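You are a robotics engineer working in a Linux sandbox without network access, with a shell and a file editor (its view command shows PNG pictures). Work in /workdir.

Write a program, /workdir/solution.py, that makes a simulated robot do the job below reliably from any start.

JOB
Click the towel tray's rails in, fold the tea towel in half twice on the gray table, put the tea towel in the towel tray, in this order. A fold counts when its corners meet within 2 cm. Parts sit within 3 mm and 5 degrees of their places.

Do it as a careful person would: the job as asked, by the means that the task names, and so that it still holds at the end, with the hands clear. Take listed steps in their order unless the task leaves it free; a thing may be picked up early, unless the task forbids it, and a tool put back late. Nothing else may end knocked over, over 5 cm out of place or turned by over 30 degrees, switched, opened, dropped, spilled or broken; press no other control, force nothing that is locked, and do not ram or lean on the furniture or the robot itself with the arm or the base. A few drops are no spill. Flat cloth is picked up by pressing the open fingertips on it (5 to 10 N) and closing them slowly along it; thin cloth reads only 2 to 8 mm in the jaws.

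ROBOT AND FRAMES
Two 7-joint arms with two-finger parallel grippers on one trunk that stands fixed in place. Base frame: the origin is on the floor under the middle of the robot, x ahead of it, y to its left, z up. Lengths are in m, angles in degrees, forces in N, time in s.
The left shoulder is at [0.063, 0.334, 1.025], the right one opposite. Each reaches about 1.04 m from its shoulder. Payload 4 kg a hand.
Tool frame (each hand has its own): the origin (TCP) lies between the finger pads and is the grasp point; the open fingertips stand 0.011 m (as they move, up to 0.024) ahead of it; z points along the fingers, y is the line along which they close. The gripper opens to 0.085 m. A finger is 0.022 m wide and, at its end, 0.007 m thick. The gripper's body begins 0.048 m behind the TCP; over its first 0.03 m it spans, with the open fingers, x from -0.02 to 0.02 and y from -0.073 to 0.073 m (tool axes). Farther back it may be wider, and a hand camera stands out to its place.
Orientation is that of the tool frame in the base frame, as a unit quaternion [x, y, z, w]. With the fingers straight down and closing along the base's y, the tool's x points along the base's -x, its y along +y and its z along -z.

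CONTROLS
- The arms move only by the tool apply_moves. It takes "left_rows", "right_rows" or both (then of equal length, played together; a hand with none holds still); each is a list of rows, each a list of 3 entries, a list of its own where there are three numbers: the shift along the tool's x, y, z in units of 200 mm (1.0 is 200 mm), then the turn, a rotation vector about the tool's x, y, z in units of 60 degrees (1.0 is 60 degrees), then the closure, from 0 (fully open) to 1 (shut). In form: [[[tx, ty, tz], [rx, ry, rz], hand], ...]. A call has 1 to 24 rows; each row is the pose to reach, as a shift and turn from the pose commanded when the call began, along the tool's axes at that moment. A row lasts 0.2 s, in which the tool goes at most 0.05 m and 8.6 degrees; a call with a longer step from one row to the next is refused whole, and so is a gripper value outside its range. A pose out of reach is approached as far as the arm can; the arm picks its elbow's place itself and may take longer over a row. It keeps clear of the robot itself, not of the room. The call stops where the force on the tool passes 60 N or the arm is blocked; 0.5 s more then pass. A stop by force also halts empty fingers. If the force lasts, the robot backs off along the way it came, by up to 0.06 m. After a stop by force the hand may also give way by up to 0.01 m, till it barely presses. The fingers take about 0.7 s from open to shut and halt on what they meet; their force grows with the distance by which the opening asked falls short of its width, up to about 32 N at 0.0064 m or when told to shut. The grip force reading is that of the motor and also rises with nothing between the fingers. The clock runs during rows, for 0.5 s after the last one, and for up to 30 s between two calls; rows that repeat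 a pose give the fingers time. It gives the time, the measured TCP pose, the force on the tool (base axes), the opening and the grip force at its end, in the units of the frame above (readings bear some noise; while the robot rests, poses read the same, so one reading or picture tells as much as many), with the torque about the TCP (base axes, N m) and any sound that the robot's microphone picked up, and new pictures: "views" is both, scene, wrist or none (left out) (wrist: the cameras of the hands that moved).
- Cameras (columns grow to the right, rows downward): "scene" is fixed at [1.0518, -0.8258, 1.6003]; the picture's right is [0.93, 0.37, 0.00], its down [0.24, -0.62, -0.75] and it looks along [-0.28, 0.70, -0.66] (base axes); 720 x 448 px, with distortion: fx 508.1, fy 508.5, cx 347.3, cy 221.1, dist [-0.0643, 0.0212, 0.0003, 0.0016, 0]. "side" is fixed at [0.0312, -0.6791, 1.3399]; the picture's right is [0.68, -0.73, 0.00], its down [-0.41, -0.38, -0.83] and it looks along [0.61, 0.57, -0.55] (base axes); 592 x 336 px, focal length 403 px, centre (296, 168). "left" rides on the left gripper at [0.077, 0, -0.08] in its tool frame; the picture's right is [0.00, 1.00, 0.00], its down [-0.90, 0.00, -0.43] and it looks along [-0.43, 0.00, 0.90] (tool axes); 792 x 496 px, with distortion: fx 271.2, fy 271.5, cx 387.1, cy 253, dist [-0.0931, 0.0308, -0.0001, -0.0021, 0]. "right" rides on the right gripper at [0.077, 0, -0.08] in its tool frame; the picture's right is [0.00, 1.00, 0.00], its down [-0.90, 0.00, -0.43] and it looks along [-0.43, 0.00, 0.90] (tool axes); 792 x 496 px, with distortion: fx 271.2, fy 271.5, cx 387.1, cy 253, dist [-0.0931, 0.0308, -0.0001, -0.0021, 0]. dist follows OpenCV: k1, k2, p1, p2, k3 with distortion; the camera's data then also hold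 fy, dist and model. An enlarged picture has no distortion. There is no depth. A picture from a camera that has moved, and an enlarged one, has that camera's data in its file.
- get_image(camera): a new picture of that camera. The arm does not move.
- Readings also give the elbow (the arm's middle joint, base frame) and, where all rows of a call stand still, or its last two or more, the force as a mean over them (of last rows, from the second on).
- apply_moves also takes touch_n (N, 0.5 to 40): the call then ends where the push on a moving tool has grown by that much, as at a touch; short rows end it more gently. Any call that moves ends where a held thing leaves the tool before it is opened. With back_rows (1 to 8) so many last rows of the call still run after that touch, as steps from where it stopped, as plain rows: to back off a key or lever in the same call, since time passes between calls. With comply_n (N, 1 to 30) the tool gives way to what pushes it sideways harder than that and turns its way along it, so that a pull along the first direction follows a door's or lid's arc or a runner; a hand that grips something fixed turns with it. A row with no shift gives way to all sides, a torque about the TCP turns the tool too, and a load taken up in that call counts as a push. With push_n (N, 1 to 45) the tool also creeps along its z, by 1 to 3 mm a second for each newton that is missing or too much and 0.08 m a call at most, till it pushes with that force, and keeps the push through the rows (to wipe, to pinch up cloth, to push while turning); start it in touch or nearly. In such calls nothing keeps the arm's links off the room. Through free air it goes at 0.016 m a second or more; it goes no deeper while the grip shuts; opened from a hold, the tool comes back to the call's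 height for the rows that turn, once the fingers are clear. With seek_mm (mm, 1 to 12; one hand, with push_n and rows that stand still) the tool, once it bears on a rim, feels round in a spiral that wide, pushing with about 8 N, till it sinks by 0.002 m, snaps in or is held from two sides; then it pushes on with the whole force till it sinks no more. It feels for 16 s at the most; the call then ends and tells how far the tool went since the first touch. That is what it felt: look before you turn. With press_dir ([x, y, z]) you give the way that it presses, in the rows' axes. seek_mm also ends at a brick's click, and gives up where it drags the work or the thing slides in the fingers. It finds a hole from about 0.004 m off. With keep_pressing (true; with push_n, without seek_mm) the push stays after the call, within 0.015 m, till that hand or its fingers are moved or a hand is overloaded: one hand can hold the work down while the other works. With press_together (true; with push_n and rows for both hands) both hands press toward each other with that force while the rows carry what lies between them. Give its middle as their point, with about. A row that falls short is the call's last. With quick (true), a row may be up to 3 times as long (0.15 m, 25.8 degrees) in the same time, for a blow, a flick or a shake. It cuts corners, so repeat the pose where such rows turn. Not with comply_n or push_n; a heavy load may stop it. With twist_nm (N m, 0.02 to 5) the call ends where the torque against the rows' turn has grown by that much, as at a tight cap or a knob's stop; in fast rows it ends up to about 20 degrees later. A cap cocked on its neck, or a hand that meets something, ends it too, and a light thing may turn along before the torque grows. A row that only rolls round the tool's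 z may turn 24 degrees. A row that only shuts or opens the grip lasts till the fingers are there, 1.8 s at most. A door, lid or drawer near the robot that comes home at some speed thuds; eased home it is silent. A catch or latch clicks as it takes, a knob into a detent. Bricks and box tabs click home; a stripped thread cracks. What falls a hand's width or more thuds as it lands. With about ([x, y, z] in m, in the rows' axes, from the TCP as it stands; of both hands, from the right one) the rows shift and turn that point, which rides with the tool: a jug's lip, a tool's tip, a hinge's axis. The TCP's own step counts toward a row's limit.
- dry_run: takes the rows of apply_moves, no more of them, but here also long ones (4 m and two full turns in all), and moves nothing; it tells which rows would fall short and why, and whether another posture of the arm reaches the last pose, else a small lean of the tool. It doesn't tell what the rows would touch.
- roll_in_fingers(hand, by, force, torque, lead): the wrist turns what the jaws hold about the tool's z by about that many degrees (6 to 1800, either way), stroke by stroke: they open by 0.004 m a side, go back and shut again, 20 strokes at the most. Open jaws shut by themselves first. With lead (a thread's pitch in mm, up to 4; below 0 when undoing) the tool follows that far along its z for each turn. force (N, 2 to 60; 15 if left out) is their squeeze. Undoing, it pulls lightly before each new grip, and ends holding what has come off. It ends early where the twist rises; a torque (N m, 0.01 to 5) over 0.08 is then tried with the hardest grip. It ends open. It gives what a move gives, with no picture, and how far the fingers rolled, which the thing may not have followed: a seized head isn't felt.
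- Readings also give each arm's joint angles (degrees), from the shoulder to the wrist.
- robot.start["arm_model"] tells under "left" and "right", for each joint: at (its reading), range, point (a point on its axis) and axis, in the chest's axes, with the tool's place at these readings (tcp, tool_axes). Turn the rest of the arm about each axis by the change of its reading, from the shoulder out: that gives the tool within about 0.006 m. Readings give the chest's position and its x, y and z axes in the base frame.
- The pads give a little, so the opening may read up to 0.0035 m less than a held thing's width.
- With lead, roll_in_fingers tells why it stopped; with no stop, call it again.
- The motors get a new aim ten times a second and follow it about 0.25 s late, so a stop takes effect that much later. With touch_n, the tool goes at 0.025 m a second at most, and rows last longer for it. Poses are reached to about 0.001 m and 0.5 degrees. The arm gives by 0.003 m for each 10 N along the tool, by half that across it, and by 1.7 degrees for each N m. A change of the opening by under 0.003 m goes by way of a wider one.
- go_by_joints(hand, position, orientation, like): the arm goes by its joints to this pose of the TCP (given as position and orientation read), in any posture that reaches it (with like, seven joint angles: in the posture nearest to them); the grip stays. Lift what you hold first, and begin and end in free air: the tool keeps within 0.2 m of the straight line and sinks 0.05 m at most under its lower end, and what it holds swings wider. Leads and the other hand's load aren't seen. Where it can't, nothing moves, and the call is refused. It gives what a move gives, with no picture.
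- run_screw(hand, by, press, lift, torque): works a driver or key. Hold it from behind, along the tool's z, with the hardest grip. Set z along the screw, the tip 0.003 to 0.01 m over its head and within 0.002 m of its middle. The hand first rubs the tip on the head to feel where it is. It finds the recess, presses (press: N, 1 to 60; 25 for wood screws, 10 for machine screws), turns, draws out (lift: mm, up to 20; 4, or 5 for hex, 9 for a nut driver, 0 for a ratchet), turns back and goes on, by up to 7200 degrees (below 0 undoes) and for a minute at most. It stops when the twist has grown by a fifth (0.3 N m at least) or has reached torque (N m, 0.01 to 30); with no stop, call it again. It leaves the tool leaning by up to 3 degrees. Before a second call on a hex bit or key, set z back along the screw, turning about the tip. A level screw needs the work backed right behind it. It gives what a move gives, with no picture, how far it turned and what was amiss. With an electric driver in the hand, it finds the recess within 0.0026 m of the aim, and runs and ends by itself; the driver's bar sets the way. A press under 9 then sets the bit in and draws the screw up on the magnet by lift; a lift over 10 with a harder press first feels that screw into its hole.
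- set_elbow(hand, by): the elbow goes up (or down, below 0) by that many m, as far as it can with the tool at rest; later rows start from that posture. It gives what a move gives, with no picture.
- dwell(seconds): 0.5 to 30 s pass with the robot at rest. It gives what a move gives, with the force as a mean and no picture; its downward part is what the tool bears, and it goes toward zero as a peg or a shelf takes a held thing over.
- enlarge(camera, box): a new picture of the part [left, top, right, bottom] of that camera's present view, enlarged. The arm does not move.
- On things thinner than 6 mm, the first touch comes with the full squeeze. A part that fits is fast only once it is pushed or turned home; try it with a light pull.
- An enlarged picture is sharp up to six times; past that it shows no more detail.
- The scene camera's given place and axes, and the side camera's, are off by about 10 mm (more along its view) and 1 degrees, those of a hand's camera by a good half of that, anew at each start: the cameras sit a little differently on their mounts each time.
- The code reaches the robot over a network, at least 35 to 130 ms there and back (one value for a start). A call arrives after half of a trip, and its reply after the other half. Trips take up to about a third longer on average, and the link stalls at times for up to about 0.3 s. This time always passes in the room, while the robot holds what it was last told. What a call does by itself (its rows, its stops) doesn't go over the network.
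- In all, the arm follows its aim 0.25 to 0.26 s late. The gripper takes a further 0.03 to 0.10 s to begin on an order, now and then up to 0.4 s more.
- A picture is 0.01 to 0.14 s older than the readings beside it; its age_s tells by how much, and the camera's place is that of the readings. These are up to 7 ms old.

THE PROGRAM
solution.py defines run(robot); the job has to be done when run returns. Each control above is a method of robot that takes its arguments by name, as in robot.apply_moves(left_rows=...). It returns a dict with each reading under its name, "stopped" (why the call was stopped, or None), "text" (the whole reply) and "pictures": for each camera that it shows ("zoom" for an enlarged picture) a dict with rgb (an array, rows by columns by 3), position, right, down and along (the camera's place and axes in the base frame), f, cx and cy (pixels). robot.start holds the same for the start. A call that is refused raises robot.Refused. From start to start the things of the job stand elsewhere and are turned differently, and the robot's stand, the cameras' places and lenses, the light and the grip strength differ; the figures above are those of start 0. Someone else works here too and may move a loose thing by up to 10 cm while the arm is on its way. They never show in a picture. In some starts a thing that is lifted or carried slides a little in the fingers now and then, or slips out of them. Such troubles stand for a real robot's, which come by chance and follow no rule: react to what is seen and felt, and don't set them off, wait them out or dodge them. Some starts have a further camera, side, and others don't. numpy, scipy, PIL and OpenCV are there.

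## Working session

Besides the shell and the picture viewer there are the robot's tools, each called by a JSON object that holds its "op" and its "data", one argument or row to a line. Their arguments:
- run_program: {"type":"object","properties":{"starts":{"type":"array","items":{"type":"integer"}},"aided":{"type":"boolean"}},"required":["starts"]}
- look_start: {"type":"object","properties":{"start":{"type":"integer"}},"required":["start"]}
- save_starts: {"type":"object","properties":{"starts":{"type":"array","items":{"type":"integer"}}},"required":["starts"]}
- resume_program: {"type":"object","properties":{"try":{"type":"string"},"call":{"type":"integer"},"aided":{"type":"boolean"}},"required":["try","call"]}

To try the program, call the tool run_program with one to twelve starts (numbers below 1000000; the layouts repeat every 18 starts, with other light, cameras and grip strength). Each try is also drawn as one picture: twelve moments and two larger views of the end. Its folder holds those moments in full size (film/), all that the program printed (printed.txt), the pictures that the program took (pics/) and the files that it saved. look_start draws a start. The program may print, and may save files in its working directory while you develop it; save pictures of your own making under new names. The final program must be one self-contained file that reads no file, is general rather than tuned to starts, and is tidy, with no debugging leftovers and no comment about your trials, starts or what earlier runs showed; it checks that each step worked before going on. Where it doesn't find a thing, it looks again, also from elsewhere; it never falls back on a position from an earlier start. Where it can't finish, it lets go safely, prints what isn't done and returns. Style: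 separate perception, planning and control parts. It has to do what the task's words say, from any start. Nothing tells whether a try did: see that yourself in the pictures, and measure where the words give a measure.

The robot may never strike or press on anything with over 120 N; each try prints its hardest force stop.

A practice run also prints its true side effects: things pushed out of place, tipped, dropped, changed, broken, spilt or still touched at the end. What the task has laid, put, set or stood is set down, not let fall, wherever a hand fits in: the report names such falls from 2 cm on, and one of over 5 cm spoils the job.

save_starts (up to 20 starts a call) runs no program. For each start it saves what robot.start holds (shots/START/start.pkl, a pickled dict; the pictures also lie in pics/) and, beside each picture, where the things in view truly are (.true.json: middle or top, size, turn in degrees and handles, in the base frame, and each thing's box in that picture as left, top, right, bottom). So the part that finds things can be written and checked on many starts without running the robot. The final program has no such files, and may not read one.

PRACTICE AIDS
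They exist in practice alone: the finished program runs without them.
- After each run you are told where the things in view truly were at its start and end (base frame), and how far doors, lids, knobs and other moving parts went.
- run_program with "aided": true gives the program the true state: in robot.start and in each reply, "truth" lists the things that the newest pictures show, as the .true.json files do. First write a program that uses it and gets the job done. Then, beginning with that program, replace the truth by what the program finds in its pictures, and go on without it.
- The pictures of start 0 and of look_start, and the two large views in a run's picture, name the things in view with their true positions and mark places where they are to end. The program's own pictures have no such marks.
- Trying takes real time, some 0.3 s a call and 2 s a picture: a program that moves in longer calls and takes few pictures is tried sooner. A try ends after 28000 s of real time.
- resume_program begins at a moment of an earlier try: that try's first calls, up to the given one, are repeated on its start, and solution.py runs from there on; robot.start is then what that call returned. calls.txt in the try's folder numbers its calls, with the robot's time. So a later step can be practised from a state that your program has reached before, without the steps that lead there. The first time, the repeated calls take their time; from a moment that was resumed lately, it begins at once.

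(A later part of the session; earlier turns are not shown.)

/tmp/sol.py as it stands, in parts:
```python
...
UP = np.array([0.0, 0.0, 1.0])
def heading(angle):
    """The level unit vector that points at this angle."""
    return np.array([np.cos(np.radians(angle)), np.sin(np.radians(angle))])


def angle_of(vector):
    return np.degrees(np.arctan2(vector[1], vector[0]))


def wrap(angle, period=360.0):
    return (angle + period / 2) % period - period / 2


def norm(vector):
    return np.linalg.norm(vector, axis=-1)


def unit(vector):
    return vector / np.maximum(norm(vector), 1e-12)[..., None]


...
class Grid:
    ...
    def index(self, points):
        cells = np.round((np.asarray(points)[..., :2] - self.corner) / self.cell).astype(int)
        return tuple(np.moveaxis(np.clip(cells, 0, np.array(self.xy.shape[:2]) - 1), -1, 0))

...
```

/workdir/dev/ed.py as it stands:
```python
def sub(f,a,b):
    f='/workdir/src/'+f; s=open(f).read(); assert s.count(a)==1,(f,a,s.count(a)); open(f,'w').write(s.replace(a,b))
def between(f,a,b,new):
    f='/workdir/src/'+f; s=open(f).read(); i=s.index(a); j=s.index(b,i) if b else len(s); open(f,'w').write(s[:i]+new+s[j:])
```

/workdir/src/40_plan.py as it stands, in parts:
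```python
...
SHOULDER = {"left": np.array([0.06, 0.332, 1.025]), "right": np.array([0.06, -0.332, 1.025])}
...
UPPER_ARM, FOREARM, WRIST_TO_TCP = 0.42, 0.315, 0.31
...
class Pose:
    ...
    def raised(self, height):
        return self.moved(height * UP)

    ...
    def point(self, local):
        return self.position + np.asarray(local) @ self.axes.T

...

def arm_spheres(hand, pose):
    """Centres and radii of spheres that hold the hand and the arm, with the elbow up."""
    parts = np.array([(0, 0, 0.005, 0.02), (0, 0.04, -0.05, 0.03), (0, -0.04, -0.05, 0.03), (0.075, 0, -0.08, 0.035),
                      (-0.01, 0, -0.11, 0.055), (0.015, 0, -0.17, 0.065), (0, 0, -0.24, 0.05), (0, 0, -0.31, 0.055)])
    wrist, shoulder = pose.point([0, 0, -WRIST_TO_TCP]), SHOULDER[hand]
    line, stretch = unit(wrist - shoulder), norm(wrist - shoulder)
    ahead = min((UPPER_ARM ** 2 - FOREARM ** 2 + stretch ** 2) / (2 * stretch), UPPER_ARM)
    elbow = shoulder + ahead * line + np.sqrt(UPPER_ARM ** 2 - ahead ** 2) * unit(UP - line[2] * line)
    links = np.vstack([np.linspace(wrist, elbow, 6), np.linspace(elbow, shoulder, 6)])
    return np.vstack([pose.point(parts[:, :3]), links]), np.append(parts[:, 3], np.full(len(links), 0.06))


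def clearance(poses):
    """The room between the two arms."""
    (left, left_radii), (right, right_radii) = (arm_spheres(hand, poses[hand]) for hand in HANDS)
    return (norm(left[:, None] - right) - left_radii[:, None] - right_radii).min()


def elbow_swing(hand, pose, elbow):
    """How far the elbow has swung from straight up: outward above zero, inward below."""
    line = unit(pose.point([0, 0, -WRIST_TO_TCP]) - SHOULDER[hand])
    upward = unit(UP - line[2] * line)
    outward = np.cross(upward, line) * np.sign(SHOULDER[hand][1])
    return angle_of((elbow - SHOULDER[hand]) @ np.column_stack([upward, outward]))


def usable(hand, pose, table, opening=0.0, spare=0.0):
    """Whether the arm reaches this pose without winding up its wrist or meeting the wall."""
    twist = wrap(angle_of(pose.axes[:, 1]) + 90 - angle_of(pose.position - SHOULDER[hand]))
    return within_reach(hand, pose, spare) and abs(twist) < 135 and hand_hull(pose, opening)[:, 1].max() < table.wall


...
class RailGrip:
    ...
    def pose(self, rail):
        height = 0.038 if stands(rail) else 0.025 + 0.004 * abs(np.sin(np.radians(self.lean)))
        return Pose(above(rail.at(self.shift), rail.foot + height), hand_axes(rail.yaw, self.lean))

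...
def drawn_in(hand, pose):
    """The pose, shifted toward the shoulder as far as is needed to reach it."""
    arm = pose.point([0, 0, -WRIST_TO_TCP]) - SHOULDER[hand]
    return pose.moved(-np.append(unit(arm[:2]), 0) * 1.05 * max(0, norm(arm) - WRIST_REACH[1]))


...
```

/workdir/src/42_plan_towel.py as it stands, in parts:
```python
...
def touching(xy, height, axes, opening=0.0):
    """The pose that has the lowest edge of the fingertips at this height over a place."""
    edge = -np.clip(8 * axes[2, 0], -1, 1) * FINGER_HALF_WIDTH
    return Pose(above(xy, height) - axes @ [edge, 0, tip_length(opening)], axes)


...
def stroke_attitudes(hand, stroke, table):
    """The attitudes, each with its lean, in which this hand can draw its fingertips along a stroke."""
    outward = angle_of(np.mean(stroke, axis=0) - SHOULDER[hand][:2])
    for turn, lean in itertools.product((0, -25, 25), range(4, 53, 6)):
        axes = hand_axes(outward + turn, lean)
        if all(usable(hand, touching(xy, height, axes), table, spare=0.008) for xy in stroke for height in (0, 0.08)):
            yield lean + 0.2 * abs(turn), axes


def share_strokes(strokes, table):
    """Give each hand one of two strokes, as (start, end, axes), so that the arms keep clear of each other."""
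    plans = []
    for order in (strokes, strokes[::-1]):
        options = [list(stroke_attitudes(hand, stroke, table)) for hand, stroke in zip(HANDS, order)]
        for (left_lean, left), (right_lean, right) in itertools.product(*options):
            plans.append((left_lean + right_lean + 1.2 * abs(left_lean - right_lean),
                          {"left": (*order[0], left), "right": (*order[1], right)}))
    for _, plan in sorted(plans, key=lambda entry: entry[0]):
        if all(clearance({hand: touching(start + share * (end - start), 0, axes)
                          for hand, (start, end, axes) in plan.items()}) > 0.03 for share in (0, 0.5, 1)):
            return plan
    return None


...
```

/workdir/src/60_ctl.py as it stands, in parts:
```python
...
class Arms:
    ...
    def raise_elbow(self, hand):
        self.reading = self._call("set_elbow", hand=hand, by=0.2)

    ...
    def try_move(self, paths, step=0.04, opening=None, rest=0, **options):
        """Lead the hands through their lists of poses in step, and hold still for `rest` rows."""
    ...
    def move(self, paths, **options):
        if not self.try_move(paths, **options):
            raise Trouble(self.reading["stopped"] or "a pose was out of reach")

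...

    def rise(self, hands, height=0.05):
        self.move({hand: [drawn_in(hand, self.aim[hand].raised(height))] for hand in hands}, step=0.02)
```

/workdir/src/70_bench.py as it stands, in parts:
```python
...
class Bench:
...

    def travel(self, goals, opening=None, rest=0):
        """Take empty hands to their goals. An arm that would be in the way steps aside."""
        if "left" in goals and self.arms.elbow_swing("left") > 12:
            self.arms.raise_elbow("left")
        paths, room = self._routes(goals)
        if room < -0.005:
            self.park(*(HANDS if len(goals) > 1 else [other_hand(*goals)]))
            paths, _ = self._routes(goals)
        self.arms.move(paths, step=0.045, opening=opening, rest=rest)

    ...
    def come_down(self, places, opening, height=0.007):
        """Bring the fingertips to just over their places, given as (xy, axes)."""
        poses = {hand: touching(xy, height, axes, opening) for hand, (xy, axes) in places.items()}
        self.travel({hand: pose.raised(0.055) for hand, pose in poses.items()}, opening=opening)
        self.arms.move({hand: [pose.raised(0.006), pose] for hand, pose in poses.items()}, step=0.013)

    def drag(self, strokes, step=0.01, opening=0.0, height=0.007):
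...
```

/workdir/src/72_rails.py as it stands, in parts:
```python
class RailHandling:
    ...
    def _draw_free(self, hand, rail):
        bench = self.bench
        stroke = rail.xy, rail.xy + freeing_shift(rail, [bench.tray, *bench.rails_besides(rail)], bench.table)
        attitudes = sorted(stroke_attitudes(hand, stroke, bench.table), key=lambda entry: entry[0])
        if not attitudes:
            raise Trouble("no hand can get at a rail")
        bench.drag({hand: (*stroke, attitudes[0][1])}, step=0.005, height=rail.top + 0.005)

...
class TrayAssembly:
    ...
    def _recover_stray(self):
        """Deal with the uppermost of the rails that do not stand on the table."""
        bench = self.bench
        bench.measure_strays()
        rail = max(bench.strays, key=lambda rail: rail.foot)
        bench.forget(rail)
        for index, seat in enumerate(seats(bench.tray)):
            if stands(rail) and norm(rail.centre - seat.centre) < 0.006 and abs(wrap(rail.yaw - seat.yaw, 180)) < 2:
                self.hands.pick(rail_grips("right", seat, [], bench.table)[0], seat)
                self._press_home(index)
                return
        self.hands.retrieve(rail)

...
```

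View /workdir/v/m.png

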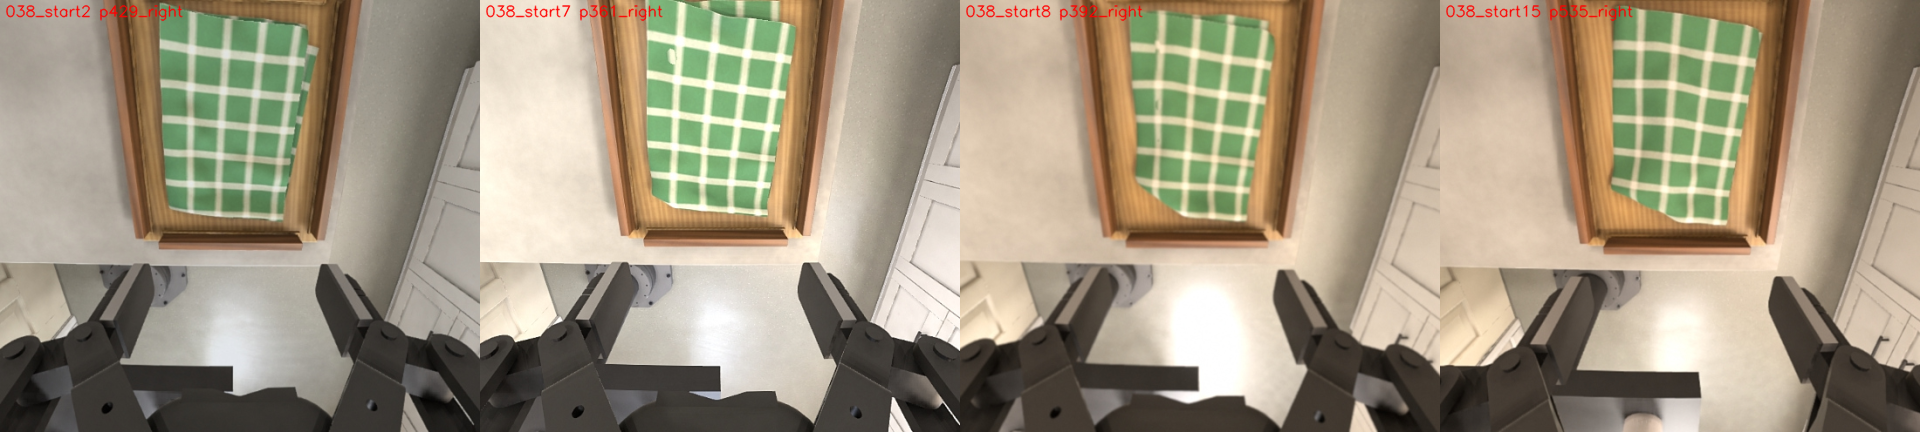

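```bash
cd /workdir && grep -h "^## " runs/0[0-3]*/log.txt | sort | uniq -c | sort -rn | head -20; for r in 038_start7 038_start15; do echo $r; grep -B2 "^sheet 0" runs/$r/log.txt | grep -o "L \[[^|]*" | sed 's/F.*J/J/' | tail -14; done; sed -n '/^24[5-9] /p' runs/038_start7/log.txt | cut -c1-130;  grep -o "L \[[^|]*" runs/051_start7/log.txt | sed 's/F.*J/J/; s/\[.hard.*//' | tail -7
```

```text
     12 ## Rails: no hand can get at a rail; looking again.
      7 ## Rails: a rail is not where it was seen; looking again.
      5 ## Rails: a rail went in without a click, and is being turned over; looking again.
      5 ## Rails: a rail did not click in; looking again.
      4 ## Done: the rails are clicked in and the towel lies in the tray, folded twice.
      3 ## Rails: the fingers missed the rail; looking again.
      2 ## Rails: stopped in row 9 (left hand): the held thing left the tool; the commanded pose is now the measured one; looking again.
      2 ## Rails: stopped in row 8 (left hand): the held thing left the tool; the commanded pose is now the measured one; looking again.
      2 ## Rails: stopped in row 7 (left hand): the held thing left the tool; the commanded pose is now the measured one; looking again.
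      2 ## Rails: a rail is no longer in its slot; looking again.
      1 ## [0.6488 0.525  0.8994] [-0.4  0.   0.1] [-0.03, 0.02, 0.01] 0.51
      1 ## [0.6487 0.575  0.8994] [-0.5  0.8  0.7] [0.01, 0.0, -0.03] 0.56
      1 ## [0.6485 0.575  0.8998] [-0.5 -1.1  0.2] [-0.02, 0.01, 0.02] 0.56
      1 ## [0.6476 0.4754 0.8978] [-0.6 -1.4  0.2] [-0.01, 0.01, 0.01] 0.46
      1 ## Rails: stopped in row 8 (right hand): the held thing left the tool; the commanded pose is now the measured one; looking again.
      1 ## Rails: stopped in row 7 (right hand): the held thing left the tool; the commanded pose is now the measured one; looking again.
      1 ## Rails: stopped in row 6 (left hand): the held thing left the tool; the commanded pose is now the measured one; looking again.
      1 ## Rails: stopped in row 19 (right hand): the held thing left the tool; the commanded pose is now the measured one; looking again.
      1 ## Rails: stopped in row 15 (right hand): the held thing left the tool; the commanded pose is now the measured one; looking again.
      1 ## Rails: stopped in row 13 (right hand): the held thing left the tool; the commanded pose is now the measured one; looking again.
038_start7
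L [0.6131,0.0306,1.0789] J[39,42,27,40,-15,92,-21] 
L [0.6136,0.0314,1.0789] J[45,45,47,40,-30,95,-15] 
L [0.6145,0.0308,1.0774] J[44,45,46,40,-29,95,-16] 
L [0.6153,0.0322,1.0781] J[39,43,30,39,-18,93,-20] 
L [0.6149,0.0287,1.0761] J[40,44,31,38,-18,94,-20] 
L [0.6135,0.031,1.0775] J[39,43,28,39,-16,93,-21] 
L [0.6137,0.0323,1.078] J[39,42,26,39,-15,93,-21] 
L [0.6147,0.0302,1.0769] J[38,42,24,39,-13,92,-22] 
L [0.6142,0.0287,1.0773] J[30,42,0,37,4,93,-29] 
L [0.6132,0.0304,1.0781] J[31,41,2,39,2,91,-29] 
L [0.6137,0.0299,1.0772] J[31,42,2,38,1,92,-28] 
038_start15
L [0.613,0.0298,1.0801] J[36,41,17,39,-8,92,-24] 
L [0.6128,0.0312,1.0756] J[34,41,11,40,-3,91,-26] 
L [0.6131,0.0331,1.0771] J[33,41,8,39,-2,91,-26] 
245 t=447/391  L [0.6131,0.0306,1.0789] F[0.0,-0.2,-0.2] g0.0855 J[39,42,27,40,-15,92,-21] | R [0.58,-0.4202,1.0376] F[0.1,0.3,0.2
246 get_image left 
247 t=452/395  L [0.6421,0.1308,0.8292] F[0.8,0.9,-0.7] g0.0 J[8,41,-6,98,-27,16,51] | R [0.6666,-0.0038,0.8269] F[-0.9,0.7,-0.3] 
248 t=454/398  L [0.6423,0.1308,0.7736] F[-0.1,0.0,-0.3] g0.0 J[5,48,-11,99,-26,9,54] | R [0.667,-0.004,0.7703] F[-0.2,0.2,-0.1] g
249 t=459/412 {'push_n': 5.5} L [0.5521,0.2334,0.7679] F[0.1,-0.7,-0.4] g0.0 J[-19,46,-28,119,-17,-3,62] | R [0.5563,-0.1779,0.767
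L [0.6234,0.0823,0.7662] J[30,57,14,66,-14,57,-14] 
L [0.6227,0.0822,0.9917] J[29,46,15,47,-11,88,-17] 
L [0.8276,0.101,0.9679] J[29,57,35,37,-25,62,-99] 
L [0.5659,0.1008,0.7836] J[54,48,22,122,-31,-26,-101] 
L [0.5658,0.1006,0.7836] J[54,48,21,122,-31,-26,-101] 
L [0.5172,0.1001,0.8342] J[63,39,27,129,-38,-22,-96] 
L [0.6076,0.1,0.9833] J[33,39,20,62,-12,76,-15] 
```

```bash
cd /workdir && cp -r src /tmp/src_bak_051 && PYTHONPATH=dev python3 - <<'E'
from ed import *
sub('42_plan_towel.py','''        if all(usable(hand, touching(xy, height, axes), table, spare=0.008) for xy in stroke for height in (0, 0.08)):
            yield lean + 0.2 * abs(turn), axes
''','''        poses = [touching(xy, height, axes) for xy in stroke for height in (0, 0.08)]
        if all(usable(hand, pose, table, spare=0.008) for pose in poses):
            crowding = max(0, max(elbow_at(hand, pose, 30)[1] for pose in poses) + 0.06 - table.wall)
            yield lean + 0.2 * abs(turn) + 1000 * crowding, lean, axes
''')
sub('42_plan_towel.py','each with its lean,','each as (cost, lean, axes),')
sub('42_plan_towel.py','''(left_lean, left), (right_lean, right) in''','''(left_cost, left_lean, left), (right_cost, right_lean, right) in''')
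sub('42_plan_towel.py','''plans.append((left_lean + right_lean + 1.2 * abs(left_lean - right_lean),''','''plans.append((left_cost + right_cost + 2 * max(0, abs(left_lean - right_lean) - 12),''')
sub('72_rails.py','attitudes[0][1])','attitudes[0][-1])')
between('40_plan.py','def arm_spheres','def clearance','''def elbow_circle(hand, pose):
    """The middle and radius of the circle on which the elbow can lie, and its upward and outward directions."""
    arm = pose.point([0, 0, -WRIST_TO_TCP]) - SHOULDER[hand]
    line, stretch = unit(arm), norm(arm)
    ahead = min((UPPER_ARM ** 2 - FOREARM ** 2 + stretch ** 2) / (2 * stretch), UPPER_ARM)
    upward = unit(UP - line[2] * line)
    outward = np.cross(upward, line) * np.sign(SHOULDER[hand][1])
    return SHOULDER[hand] + ahead * line, np.sqrt(UPPER_ARM ** 2 - ahead ** 2), np.array([upward, outward])


def elbow_at(hand, pose, swing=0.0):
    middle, radius, directions = elbow_circle(hand, pose)
    return middle + radius * heading(swing) @ directions


def elbow_swing(hand, pose, elbow):
    """How far the elbow has swung from straight up: outward above zero, inward below."""
    middle, _, directions = elbow_circle(hand, pose)
    return angle_of(directions @ (elbow - middle))


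def arm_spheres(hand, pose):
    """Centres and radii of spheres that hold the hand and the arm, with the elbow up."""
    parts = np.array([(0, 0, 0.005, 0.02), (0, 0.04, -0.05, 0.03), (0, -0.04, -0.05, 0.03), (0.075, 0, -0.08, 0.035),
                      (-0.01, 0, -0.11, 0.055), (0.015, 0, -0.17, 0.065), (0, 0, -0.24, 0.05), (0, 0, -0.31, 0.055)])
    wrist, elbow = pose.point([0, 0, -WRIST_TO_TCP]), elbow_at(hand, pose)
    links = np.vstack([np.linspace(wrist, elbow, 6), np.linspace(elbow, SHOULDER[hand], 6)])
    return np.vstack([pose.point(parts[:, :3]), links]), np.append(parts[:, 3], np.full(len(links), 0.06))


''')
s=open('src/40_plan.py').read(); i=s.rindex('def elbow_swing'); j=s.index('def usable'); open('src/40_plan.py','w').write(s[:i]+s[j:])
sub('70_bench.py','''        if "left" in goals and self.arms.elbow_swing("left") > 12:
            self.arms.raise_elbow("left")
        paths, room''','''        self._mind_the_wall(goals)
        paths, room''')
sub('70_bench.py','''    def travel(self''','''    def _mind_the_wall(self, hands):
        if "left" in hands and self.arms.elbow_swing("left") > 8:
            self.arms.raise_elbow("left")

    def travel(self''')
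sub('70_bench.py','''opening=opening)
        self.arms.move({hand: [pose.raised(0.006)''','''opening=opening)
        self._mind_the_wall(places)
        self.arms.move({hand: [pose.raised(0.006)''')
between('60_ctl.py','    def rise(','\n\n\n' if False else '        self.move({hand: [drawn_in','''    def withdraw(self, goals):
        """Take empty hands out of the work. Cloth that slides off the fingers halts them on the way."""
        paths = {hand: [drawn_in(hand, goal)] for hand, goal in goals.items()}
        if not self.try_move(paths, step=0.02):
            self.move(paths, step=0.02)

    def rise(self, hands, height=0.05):
''')
sub('60_ctl.py','''        self.move({hand: [drawn_in(hand, self.aim[hand].raised(height))] for hand in hands}, step=0.02)''','''        self.withdraw({hand: self.aim[hand].raised(height) for hand in hands})''')
sub('72_rails.py','''norm(rail.centre - seat.centre) < 0.006 and abs(wrap(rail.yaw - seat.yaw, 180)) < 2:''','''norm(rail.xy - seat.xy) < 0.011 and abs(wrap(rail.yaw - seat.yaw, 180)) < 4:''')
E
cat dev/ed.py; tail -18 src/60_ctl.py; grep -n "def " src/40_plan.py | head -30; grep -h "held thing left" runs/044_start7/log.txt runs/038*/log.txt | head -3 | cut -c1-500
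```

```text
def sub(f,a,b):
    f='/workdir/src/'+f; s=open(f).read(); assert s.count(a)==1,(f,a,s.count(a)); open(f,'w').write(s.replace(a,b))
def between(f,a,b,new):
    f='/workdir/src/'+f; s=open(f).read(); i=s.index(a); j=s.index(b,i) if b else len(s); open(f,'w').write(s[:i]+new+s[j:])
    def press_along(self, tracks, force, **options):
        """Run rows while pushing down with this force."""
        down = unit(sum(-UP @ self.aim[hand].axes for hand in tracks))
        return self.play(tracks, push_n=force, press_dir=down.tolist(), **options)

    def press(self, hand, force, rows, **options):
        return self.press_along({hand: [(self.aim[hand], self.opening[hand])] * rows}, force, **options)

    def withdraw(self, goals):
        """Take empty hands out of the work. Cloth that slides off the fingers halts them on the way."""
        paths = {hand: [drawn_in(hand, goal)] for hand, goal in goals.items()}
        if not self.try_move(paths, step=0.02):
            self.move(paths, step=0.02)

    def rise(self, hands, height=0.05):
        self.withdraw({hand: self.aim[hand].raised(height) for hand in hands})


20:    def moved(self, shift):
23:    def raised(self, height):
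26:    def turned(self, pivot, axis_yaw, angle):
31:    def backed(self, distance):
34:    def point(self, local):
37:    def turn_to(self, other):
41:    def toward(self, other, share):
46:def turning(rotation_vector):
50:def hand_axes(yaw, lean=0.0, toward=None):
56:def within_reach(hand, pose, spare=0.0):
61:def camera_over(xy, height, axes):
66:def hand_hull(pose, opening):
74:def elbow_circle(hand, pose):
84:def elbow_at(hand, pose, swing=0.0):
89:def elbow_swing(hand, pose, elbow):
95:def arm_spheres(hand, pose):
104:def clearance(poses):
110:def usable(hand, pose, table, opening=0.0, spare=0.0):
116:def viewing_pose(hand, xy, height, table=None, yaw=0.0):
129:def parking_pose(hand):
143:    def pose(self, rail):
147:    def pick_pose(self, rail):
151:    def poses_at(self, place, table):
159:def rail_grips(hand, rail, neighbours, table, shifts=(0, -0.02, 0.02, -0.04, 0.04, -0.07, 0.07)):
177:def resting_places(length, occupied, table, near):
191:def handover(grip, rail, heights, table):
196:    def height_under(xy):
212:def edge_turned_up(grip):
217:def roomier_side(rail, heights, table):
219:    def crowding(side):
75 t=804/124  L [0.6247,0.2856,0.7749] F[-0.8,0.5,1.7] g0.0805 J[-5,51,-12,79,7,48,82] | R [0.6265,-0.123,0.7758] F[-0.3,0.3,1.8] g0.0802 J[8,55,-19,72,14,51,62] ['hardest press of base, trunk or arm so far: 60 N', 'stopped in row 3 (right hand): the held thing left the tool; the commanded pose is now the measured one']
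93 t=177/137  L [0.6914,0.1647,0.8586] F[0.9,-2.1,-0.3] g0.0001 J[19,56,12,50,-10,73,19] ['stopped in row 8 (left hand): the held thing left the tool; the commanded pose is now the measured one']
## Rails: stopped in row 8 (left hand): the held thing left the tool; the commanded pose is now the measured one; looking again.
```

```bash
cd /workdir && ls && wc -l src/*.py && cat src/74_towel.py src/42_plan_towel.py
```

```text
dev
ends
last
lg
log.txt
mk
mkt
mont.py
pics
runs
shots
show
solution.py
src
start0
tws
v
   16 src/00_head.py
   73 src/10_geom.py
  130 src/20_view.py
  278 src/22_parts.py
   93 src/24_towel.py
  276 src/40_plan.py
  156 src/42_plan_towel.py
  138 src/60_ctl.py
  170 src/70_bench.py
  280 src/72_rails.py
  154 src/74_towel.py
   12 src/90_run.py
 1776 total
class TowelFolding:
    """Spreads the towel, folds it twice and lays it in the tray.

    A fold is made by lifting the towel along the fold's line, so that its halves hang together,
    and laying it down again. The corners are never gripped, so they stay flat.
    """

    ATTEMPTS = 6
    STROKES = 26
    SIZES = (TOWEL, TOWEL * [1, 0.5], TOWEL[::-1] / 2)
    OVERHANG = 0.032
    LAYER_GAP = 0.0012

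    def __init__(self, bench):
        self.bench, self.arms = bench, bench.arms
        self.folds = 0

    def run(self):
        for _ in range(self.ATTEMPTS):
            try:
                if self.folds == 0:
                    self._fold_lengthwise(self._spread())
                if self.folds == 1:
                    self._fold_across(self._check_fold())
                self._put_in_tray(self._check_fold())
                return
            except Trouble as trouble:
                print(f"Towel: {trouble}; looking again.")
                self._let_go()
        raise Trouble("the towel is not in the tray" if self.folds == 2 else "the towel is not folded twice")

    def _place(self, folds):
        return towel_place(folds, self.bench.table, self.bench.tray)

    def _let_go(self):
        """Lower what the hands still hold onto the table, and take them away."""
        arms = self.arms
        holding = [hand for hand in HANDS if arms.opening[hand] == 0 and arms.gap(hand) > self.LAYER_GAP / 2]
        with suppress(Trouble):
            if holding:
                arms.try_move({hand: [arms.aim[hand].raised(min(0, TABLE_Z + 0.05 - arms.aim[hand].position[2]))]
                               for hand in holding}, step=0.02, touch_n=5)
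        self.bench.clear_hands()

    def _look(self, hand, xy, height, level=0.002):
        self.bench.travel({hand: overhead_pose(hand, xy, height), other_hand(hand): parking_pose(other_hand(hand))},
                          opening=FULL_OPENING, rest=3)
        sheet = find_towel(self.arms.look(hand), level)
        if sheet is None:
            self.folds = 0
            raise Trouble("the towel was not found")
        log('sheet',self.folds,sheet.corners.round(3).tolist(),np.array([sheet.span(*p) for p in EDGES+DIAGONALS]).round(3),'rag %.3f'%sheet.raggedness())
        return sheet

    def _spread(self):
        spreading = Spreading(rectangle(self._place(0), TOWEL))
        for _ in range(self.STROKES):
            sheet = self._look("left", self._place(0) + [0.01, 0], 0.43)
            if spreading.done(sheet):
                return sheet
            strokes, step = spreading.next_strokes(sheet)
            plan = share_strokes(strokes, self.bench.table)
            log('pull',spreading.pulled[-1] or ('sweep',spreading.swept[-1]),bool(plan))
            if plan:
                self.bench.drag(plan, step)
        raise Trouble("the towel would not lie flat")

    def _check_fold(self):
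        """The folded towel. Its outline is too large or askew unless the corners meet."""
        xy = self._place(self.folds)
        for _ in range(2):
            sheet = self._look("left", xy + [0.02, 0], 0.33)
            if norm(sheet.middle - xy) < 0.04:
                break
            xy = sheet.middle
        if not lies_flat(sheet, self.SIZES[self.folds], 0.02):
            self.folds = 0
            raise Trouble("the corners of a fold do not meet")
        return sheet

    def _pinch(self, sheet, places, opening):
        """Gather a pleat of all layers between the fingers of both hands."""
        arms = self.arms
        self.bench.come_down(places, opening)
        if not all(sheet.matches(arms.look(hand)) for hand in places):
            raise Trouble("the towel has moved")
        widths = [*[opening] * 5, *np.linspace(opening, 0, 10), 0, 0]
        arms.press_along({hand: [(arms.aim[hand].backed(tip_length(width) - tip_length(opening)), width)
                                 for width in widths] for hand in places}, 6)
        self._check_hold(HANDS, self.LAYER_GAP * (1 + 1.5 * self.folds))
        left, right = (places[hand][0] for hand in HANDS)
        ease = 0.0015 * np.append(unit(left - right), 0)
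        poses = {"left": arms.pose("left").moved(-ease), "right": arms.pose("right").moved(ease)}
        return Hanger(poses, above((left + right) / 2, 0.002), angle_of(left - right))

    def _check_hold(self, hands, least_gap=LAYER_GAP / 2):
        if min(self.arms.gap(hand) for hand in hands) < least_gap:
            raise Trouble("the fingers have no hold of the towel")

    def _lay_down(self, hanger, drop, tail, direction):
        """Lift the towel, carry it to `tail` and lay it out along x, so gently that its lower edge trails."""
        arms, (x, y) = self.arms, tail
        hang = (x, y, drop + 0.015, 90, 0)
        self.folds += 1
        arms.move(hanger.through([(*hanger.middle[:2], 0.002, hanger.yaw, 0),
                                  (*hanger.middle[:2], drop + 0.025, hanger.yaw, 0), hang]), step=0.022, rest=3)
        self._check_hold(HANDS)
        arms.move(hanger.through([hang, (x + 0.075 * direction, y, drop - 0.022, 90, 0),
                                  (x + (drop + 0.05) * direction, y, 0.008, 90, 0)]), step=0.015)
        self._release(HANDS)

    def _release(self, hands):
        self.arms.grip(hands, 0.028, rows=4)
        self.arms.rise(hands)

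    def _fold_lengthwise(self, sheet):
        left, right = (sheet.corners[[0, 3]].mean(axis=0), sheet.corners[[1, 2]].mean(axis=0))
        line = unit(left - right)
        hanger = self._pinch(sheet, {"left": (left - 0.014 * line, hand_axes(angle_of(-line))),
                                     "right": (right + 0.014 * line, hand_axes(angle_of(line)))}, 0.045)
        self._lay_down(hanger, TOWEL[1] / 2 - 0.013, self._place(1) - [0.128, 0], 1)

    def _fold_across(self, sheet):
        near, far = (sheet.inside(sheet.corners[list(pair)].mean(axis=0), 0.002) for pair in EDGES[:2])
        line = unit(far - near)
        hanger = self._pinch(sheet, {"left": (far - 0.014 * line, hand_axes(angle_of(line))),
                                     "right": (near + 0.005 * line, hand_axes(angle_of(line), 36))}, 0.06)
        self._lay_down(hanger, TOWEL[0] / 2 - 0.015, self._place(2) + [0.165, 0], -1)

    def _put_in_tray(self, sheet):
        """Draw the folded edge out over the table's edge, take all layers there, and lay the towel in."""
        arms, bench = self.arms, self.bench
        edge = sheet.corners[:2].mean(axis=0)
        goal = np.array([bench.table.front - self.OVERHANG + 0.06, 0.05])
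        bench.park("left")
        bench.drag({"right": (edge + 0.06 * unit(sheet.middle - edge), goal, hand_axes(0, 10))}, opening=0.06)
        bench.locate_tray()
        sheet = self._look("right", goal + [0.075, 0], 0.3)
        x, y = bench.table.front - 0.018, sheet.corners[:2, 1].mean() - 0.024
        hanger = Hanger({"right": Pose(above((x, y), 0.013), hand_axes(90))}, above((x, y), 0), 90)
        over, before, around = (x + 0.04, y, 0.12, 90, 15), (x - 0.023, y, 0.006, 90, 62), (x, y, 0.006, 90, 62)
        bench.travel(hanger.at(*over), opening=0.05)
        arms.place("right", *hanger.through([over, (x - 0.028, y, 0.05, 90, 55), before])["right"])
        arms.try_move(hanger.through([before, around]), step=0.01, touch_n=5)
        arms.grip(["right"], 0.0, rows=6)
        self._check_hold(["right"], 2 * self.LAYER_GAP)
        lifting, laying = way_into_tray(around, bench.tray)
        arms.move(hanger.through(lifting), step=0.025, rest=2)
        self._check_hold(["right"])
        arms.move(hanger.through(laying), step=0.015)
        self._release(["right"])
        sheet = self._look("right", bench.tray.xy, 0.33, TRAY_FLOOR + 0.003)


def tip_length(opening):
    """How far the fingertips stand ahead of the TCP."""
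    return TIP - 0.013 * (opening / FULL_OPENING) ** 2.3


def touching(xy, height, axes, opening=0.0):
    """The pose that has the lowest edge of the fingertips at this height over a place."""
    edge = -np.clip(8 * axes[2, 0], -1, 1) * FINGER_HALF_WIDTH
    return Pose(above(xy, height) - axes @ [edge, 0, tip_length(opening)], axes)


def overhead_pose(hand, xy, height):
    """A pose whose camera sees the table all round a place, with the fingers out of the way."""
    for shortfall in np.arange(0, 0.4, 0.01):
        pose = camera_over(xy - [shortfall, 0], height, hand_axes(0, 4 + np.degrees(shortfall / height)))
        if within_reach(hand, pose, 0.015):
            break
    return pose


def rectangle(middle, size):
    """Corners of a rectangle with its first side along y, in the order of a sheet's."""
    return middle + np.array([[-1, 1], [-1, -1], [1, -1], [1, 1]]) * size[::-1] / 2


def towel_place(folds, table, tray):
    """Where the towel is to lie after so many folds: by the front edge, between the arms and clear of the tray."""
    ahead, left = ((0.035 + TOWEL[1] / 2, 0.03), (0.128, 0.08), (0.17, 0.12))[folds]
    return np.array([table.front + ahead, max(left, tray.xy[1] + TRAY_HALF[1] + 0.055 + TOWEL[0] / 2)])


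EDGES = ((0, 1), (3, 2), (1, 2), (0, 3))
DIAGONALS = ((0, 2), (1, 3))


def slack(sheet, goal):
    """By how much each edge and diagonal of the sheet is shorter than that of the goal."""
    return {pair: norm(goal[pair[0]] - goal[pair[1]]) - sheet.span(*pair) for pair in EDGES + DIAGONALS}


def lies_flat(sheet, size, tolerance):
    """Whether the sheet is a smooth rectangle of this size."""
    short = slack(sheet, rectangle(sheet.middle, size))
    return (max(abs(short[pair]) for pair in EDGES) < tolerance and sheet.raggedness() < tolerance + 0.003
            and abs(short[DIAGONALS[0]] - short[DIAGONALS[1]]) < 2.5 * tolerance)


class Spreading:
    """Chooses the pairs of strokes, each (start, end), that smooth the towel out onto a goal."""

    def __init__(self, goal):
        self.goal = goal
        self.pulled, self.stretched, self.swept = [], set(), []

    def done(self, sheet):
        tolerance = np.interp(len(self.pulled), [12, 24], [0.008, 0.014])
        return lies_flat(sheet, TOWEL, tolerance) and norm(sheet.corners - self.goal).max() < 0.03

    def next_strokes(self, sheet):
        """The strokes for the two hands, and how far they go in a row. Pairs just pulled wait for the others."""
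        short, off = slack(sheet, self.goal), norm(sheet.corners - self.goal)
        need = {pair: short[pair] * (1 if pair in EDGES else 0.4) + 0.15 * off[list(pair)].sum() + 0.003 for pair in short}
        shortest = max(EDGES, key=short.get)
        if shortest in self.stretched and short[shortest] > 0.014:
            return self._sweep(sheet, shortest), 0.035
        for age, pair in enumerate(reversed(self.pulled[-3:])):
            need[pair] = need.get(pair, 0) * 0.25 * (age + 1)
        return self._pull(sheet, max(short, key=need.get)), 0.012

    def _pull(self, sheet, pair):
        """Draw two corners apart, a little beyond their goals."""
        goal, strokes = self.goal, []
        nearly_open = sheet.area > 0.85 * TOWEL.prod()
        self.pulled.append(pair)
        if nearly_open:
            self.stretched.add(pair)
        for corner, other in (pair, pair[::-1]):
            start = sheet.inside(sheet.corners[corner], 0.016 if sheet.area > 0.4 * TOWEL.prod() else 0.012)
            inward = unit(unit(goal[corner - 1] - goal[corner]) + unit(goal[corner - 3] - goal[corner]))
            end = goal[corner] + inward * norm(start - sheet.corners[corner]) + 0.004 * unit(goal[corner] - goal[other])
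            strokes.append((start, end))
        return strokes

    def _sweep(self, sheet, shortest):
        """An edge that stays short has an end tucked under. Drawing the cloth briskly away from that end unrolls it."""
        sides = [pair for pair in EDGES if len({*pair, *shortest}) == 3]
        pair = min(sides, key=lambda pair: (self.swept.count(pair), -norm((sheet.corners - self.goal)[list(pair)]).max()))
        self.swept.append(pair)
        self.pulled += [None] * 3
        self.stretched.clear()
        first, second = sheet.corners[list(pair)]
        inward = sheet.middle - (first + second) / 2
        starts = [corner + 0.05 * unit(other - corner) + 0.1 * unit(inward) for corner, other in ((first, second), (second, first))]
        return [(start, start + 0.8 * inward) for start in starts]


def stroke_attitudes(hand, stroke, table):
    """The attitudes, each as (cost, lean, axes), in which this hand can draw its fingertips along a stroke."""
    outward = angle_of(np.mean(stroke, axis=0) - SHOULDER[hand][:2])
    for turn, lean in itertools.product((0, -25, 25), range(4, 53, 6)):
        axes = hand_axes(outward + turn, lean)
        poses = [touching(xy, height, axes) for xy in stroke for height in (0, 0.08)]
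        if all(usable(hand, pose, table, spare=0.008) for pose in poses):
            crowding = max(0, max(elbow_at(hand, pose, 30)[1] for pose in poses) + 0.06 - table.wall)
            yield lean + 0.2 * abs(turn) + 1000 * crowding, lean, axes


def share_strokes(strokes, table):
    """Give each hand one of two strokes, as (start, end, axes), so that the arms keep clear of each other."""
    plans = []
    for order in (strokes, strokes[::-1]):
        options = [list(stroke_attitudes(hand, stroke, table)) for hand, stroke in zip(HANDS, order)]
        for (left_cost, left_lean, left), (right_cost, right_lean, right) in itertools.product(*options):
            plans.append((left_cost + right_cost + 2 * max(0, abs(left_lean - right_lean) - 12),
                          {"left": (*order[0], left), "right": (*order[1], right)}))
    for _, plan in sorted(plans, key=lambda entry: entry[0]):
        if all(clearance({hand: touching(start + share * (end - start), 0, axes)
                          for hand, (start, end, axes) in plan.items()}) > 0.03 for share in (0, 0.5, 1)):
            return plan
    return None


class Hanger:
    """Hands that hold the towel's top edge and move as one body."""

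    def __init__(self, poses, middle, yaw):
        self.poses, self.middle, self.yaw = poses, middle, yaw

    def at(self, x, y, height, yaw, pitch):
        """The poses with the held edge here, and the fingers tipped forward by `pitch` or as far as reach demands."""
        for angle in np.arange(pitch, pitch + 60, 2):
            turn = turning(-angle * np.append(heading(yaw), 0)) @ turning((yaw - self.yaw) * UP)
            poses = {hand: Pose(above((x, y), height) + turn @ (pose.position - self.middle), turn @ pose.axes)
                     for hand, pose in self.poses.items()}
            if all(within_reach(hand, pose, 0.012) for hand, pose in poses.items()):
                break
        return poses

    def through(self, stations):
        """Paths through stations (x, y, height, yaw, pitch), starting from the first."""
        stations = np.array(stations, float)
        steps = [self.at(*(start + share * (end - start))) for start, end in zip(stations, stations[1:])
                 for share in np.linspace(0, 1, 2 + int(norm((end - start)[:3]) / 0.06))[1:]]
        return {hand: [step[hand] for step in steps] for hand in self.poses}


def way_into_tray(start, tray):
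    """Stations that lift the folded towel from the table's edge, and those that lay it in the tray from the back."""
    x, y = start[:2]
    yaw = 90 + tray.yaw
    laying = [(*tray.at(along, -0.018), height, yaw, pitch) for along, height, pitch in (
        (0.19, 0.245, 25), (0.13, 0.238, 22), (0.06, 0.19, 20), (-0.03, 0.09, 15), (-0.092, 0.032, 10))]
    return [start, (x + 0.1, y, 0.13, 90, 30), (x + 0.24, y, 0.27, 90, 15), (*tray.at(0.1, 0.2), 0.31, yaw, 20),
            (*laying[0][:2], 0.31, yaw, 20), laying[0]], laying
```

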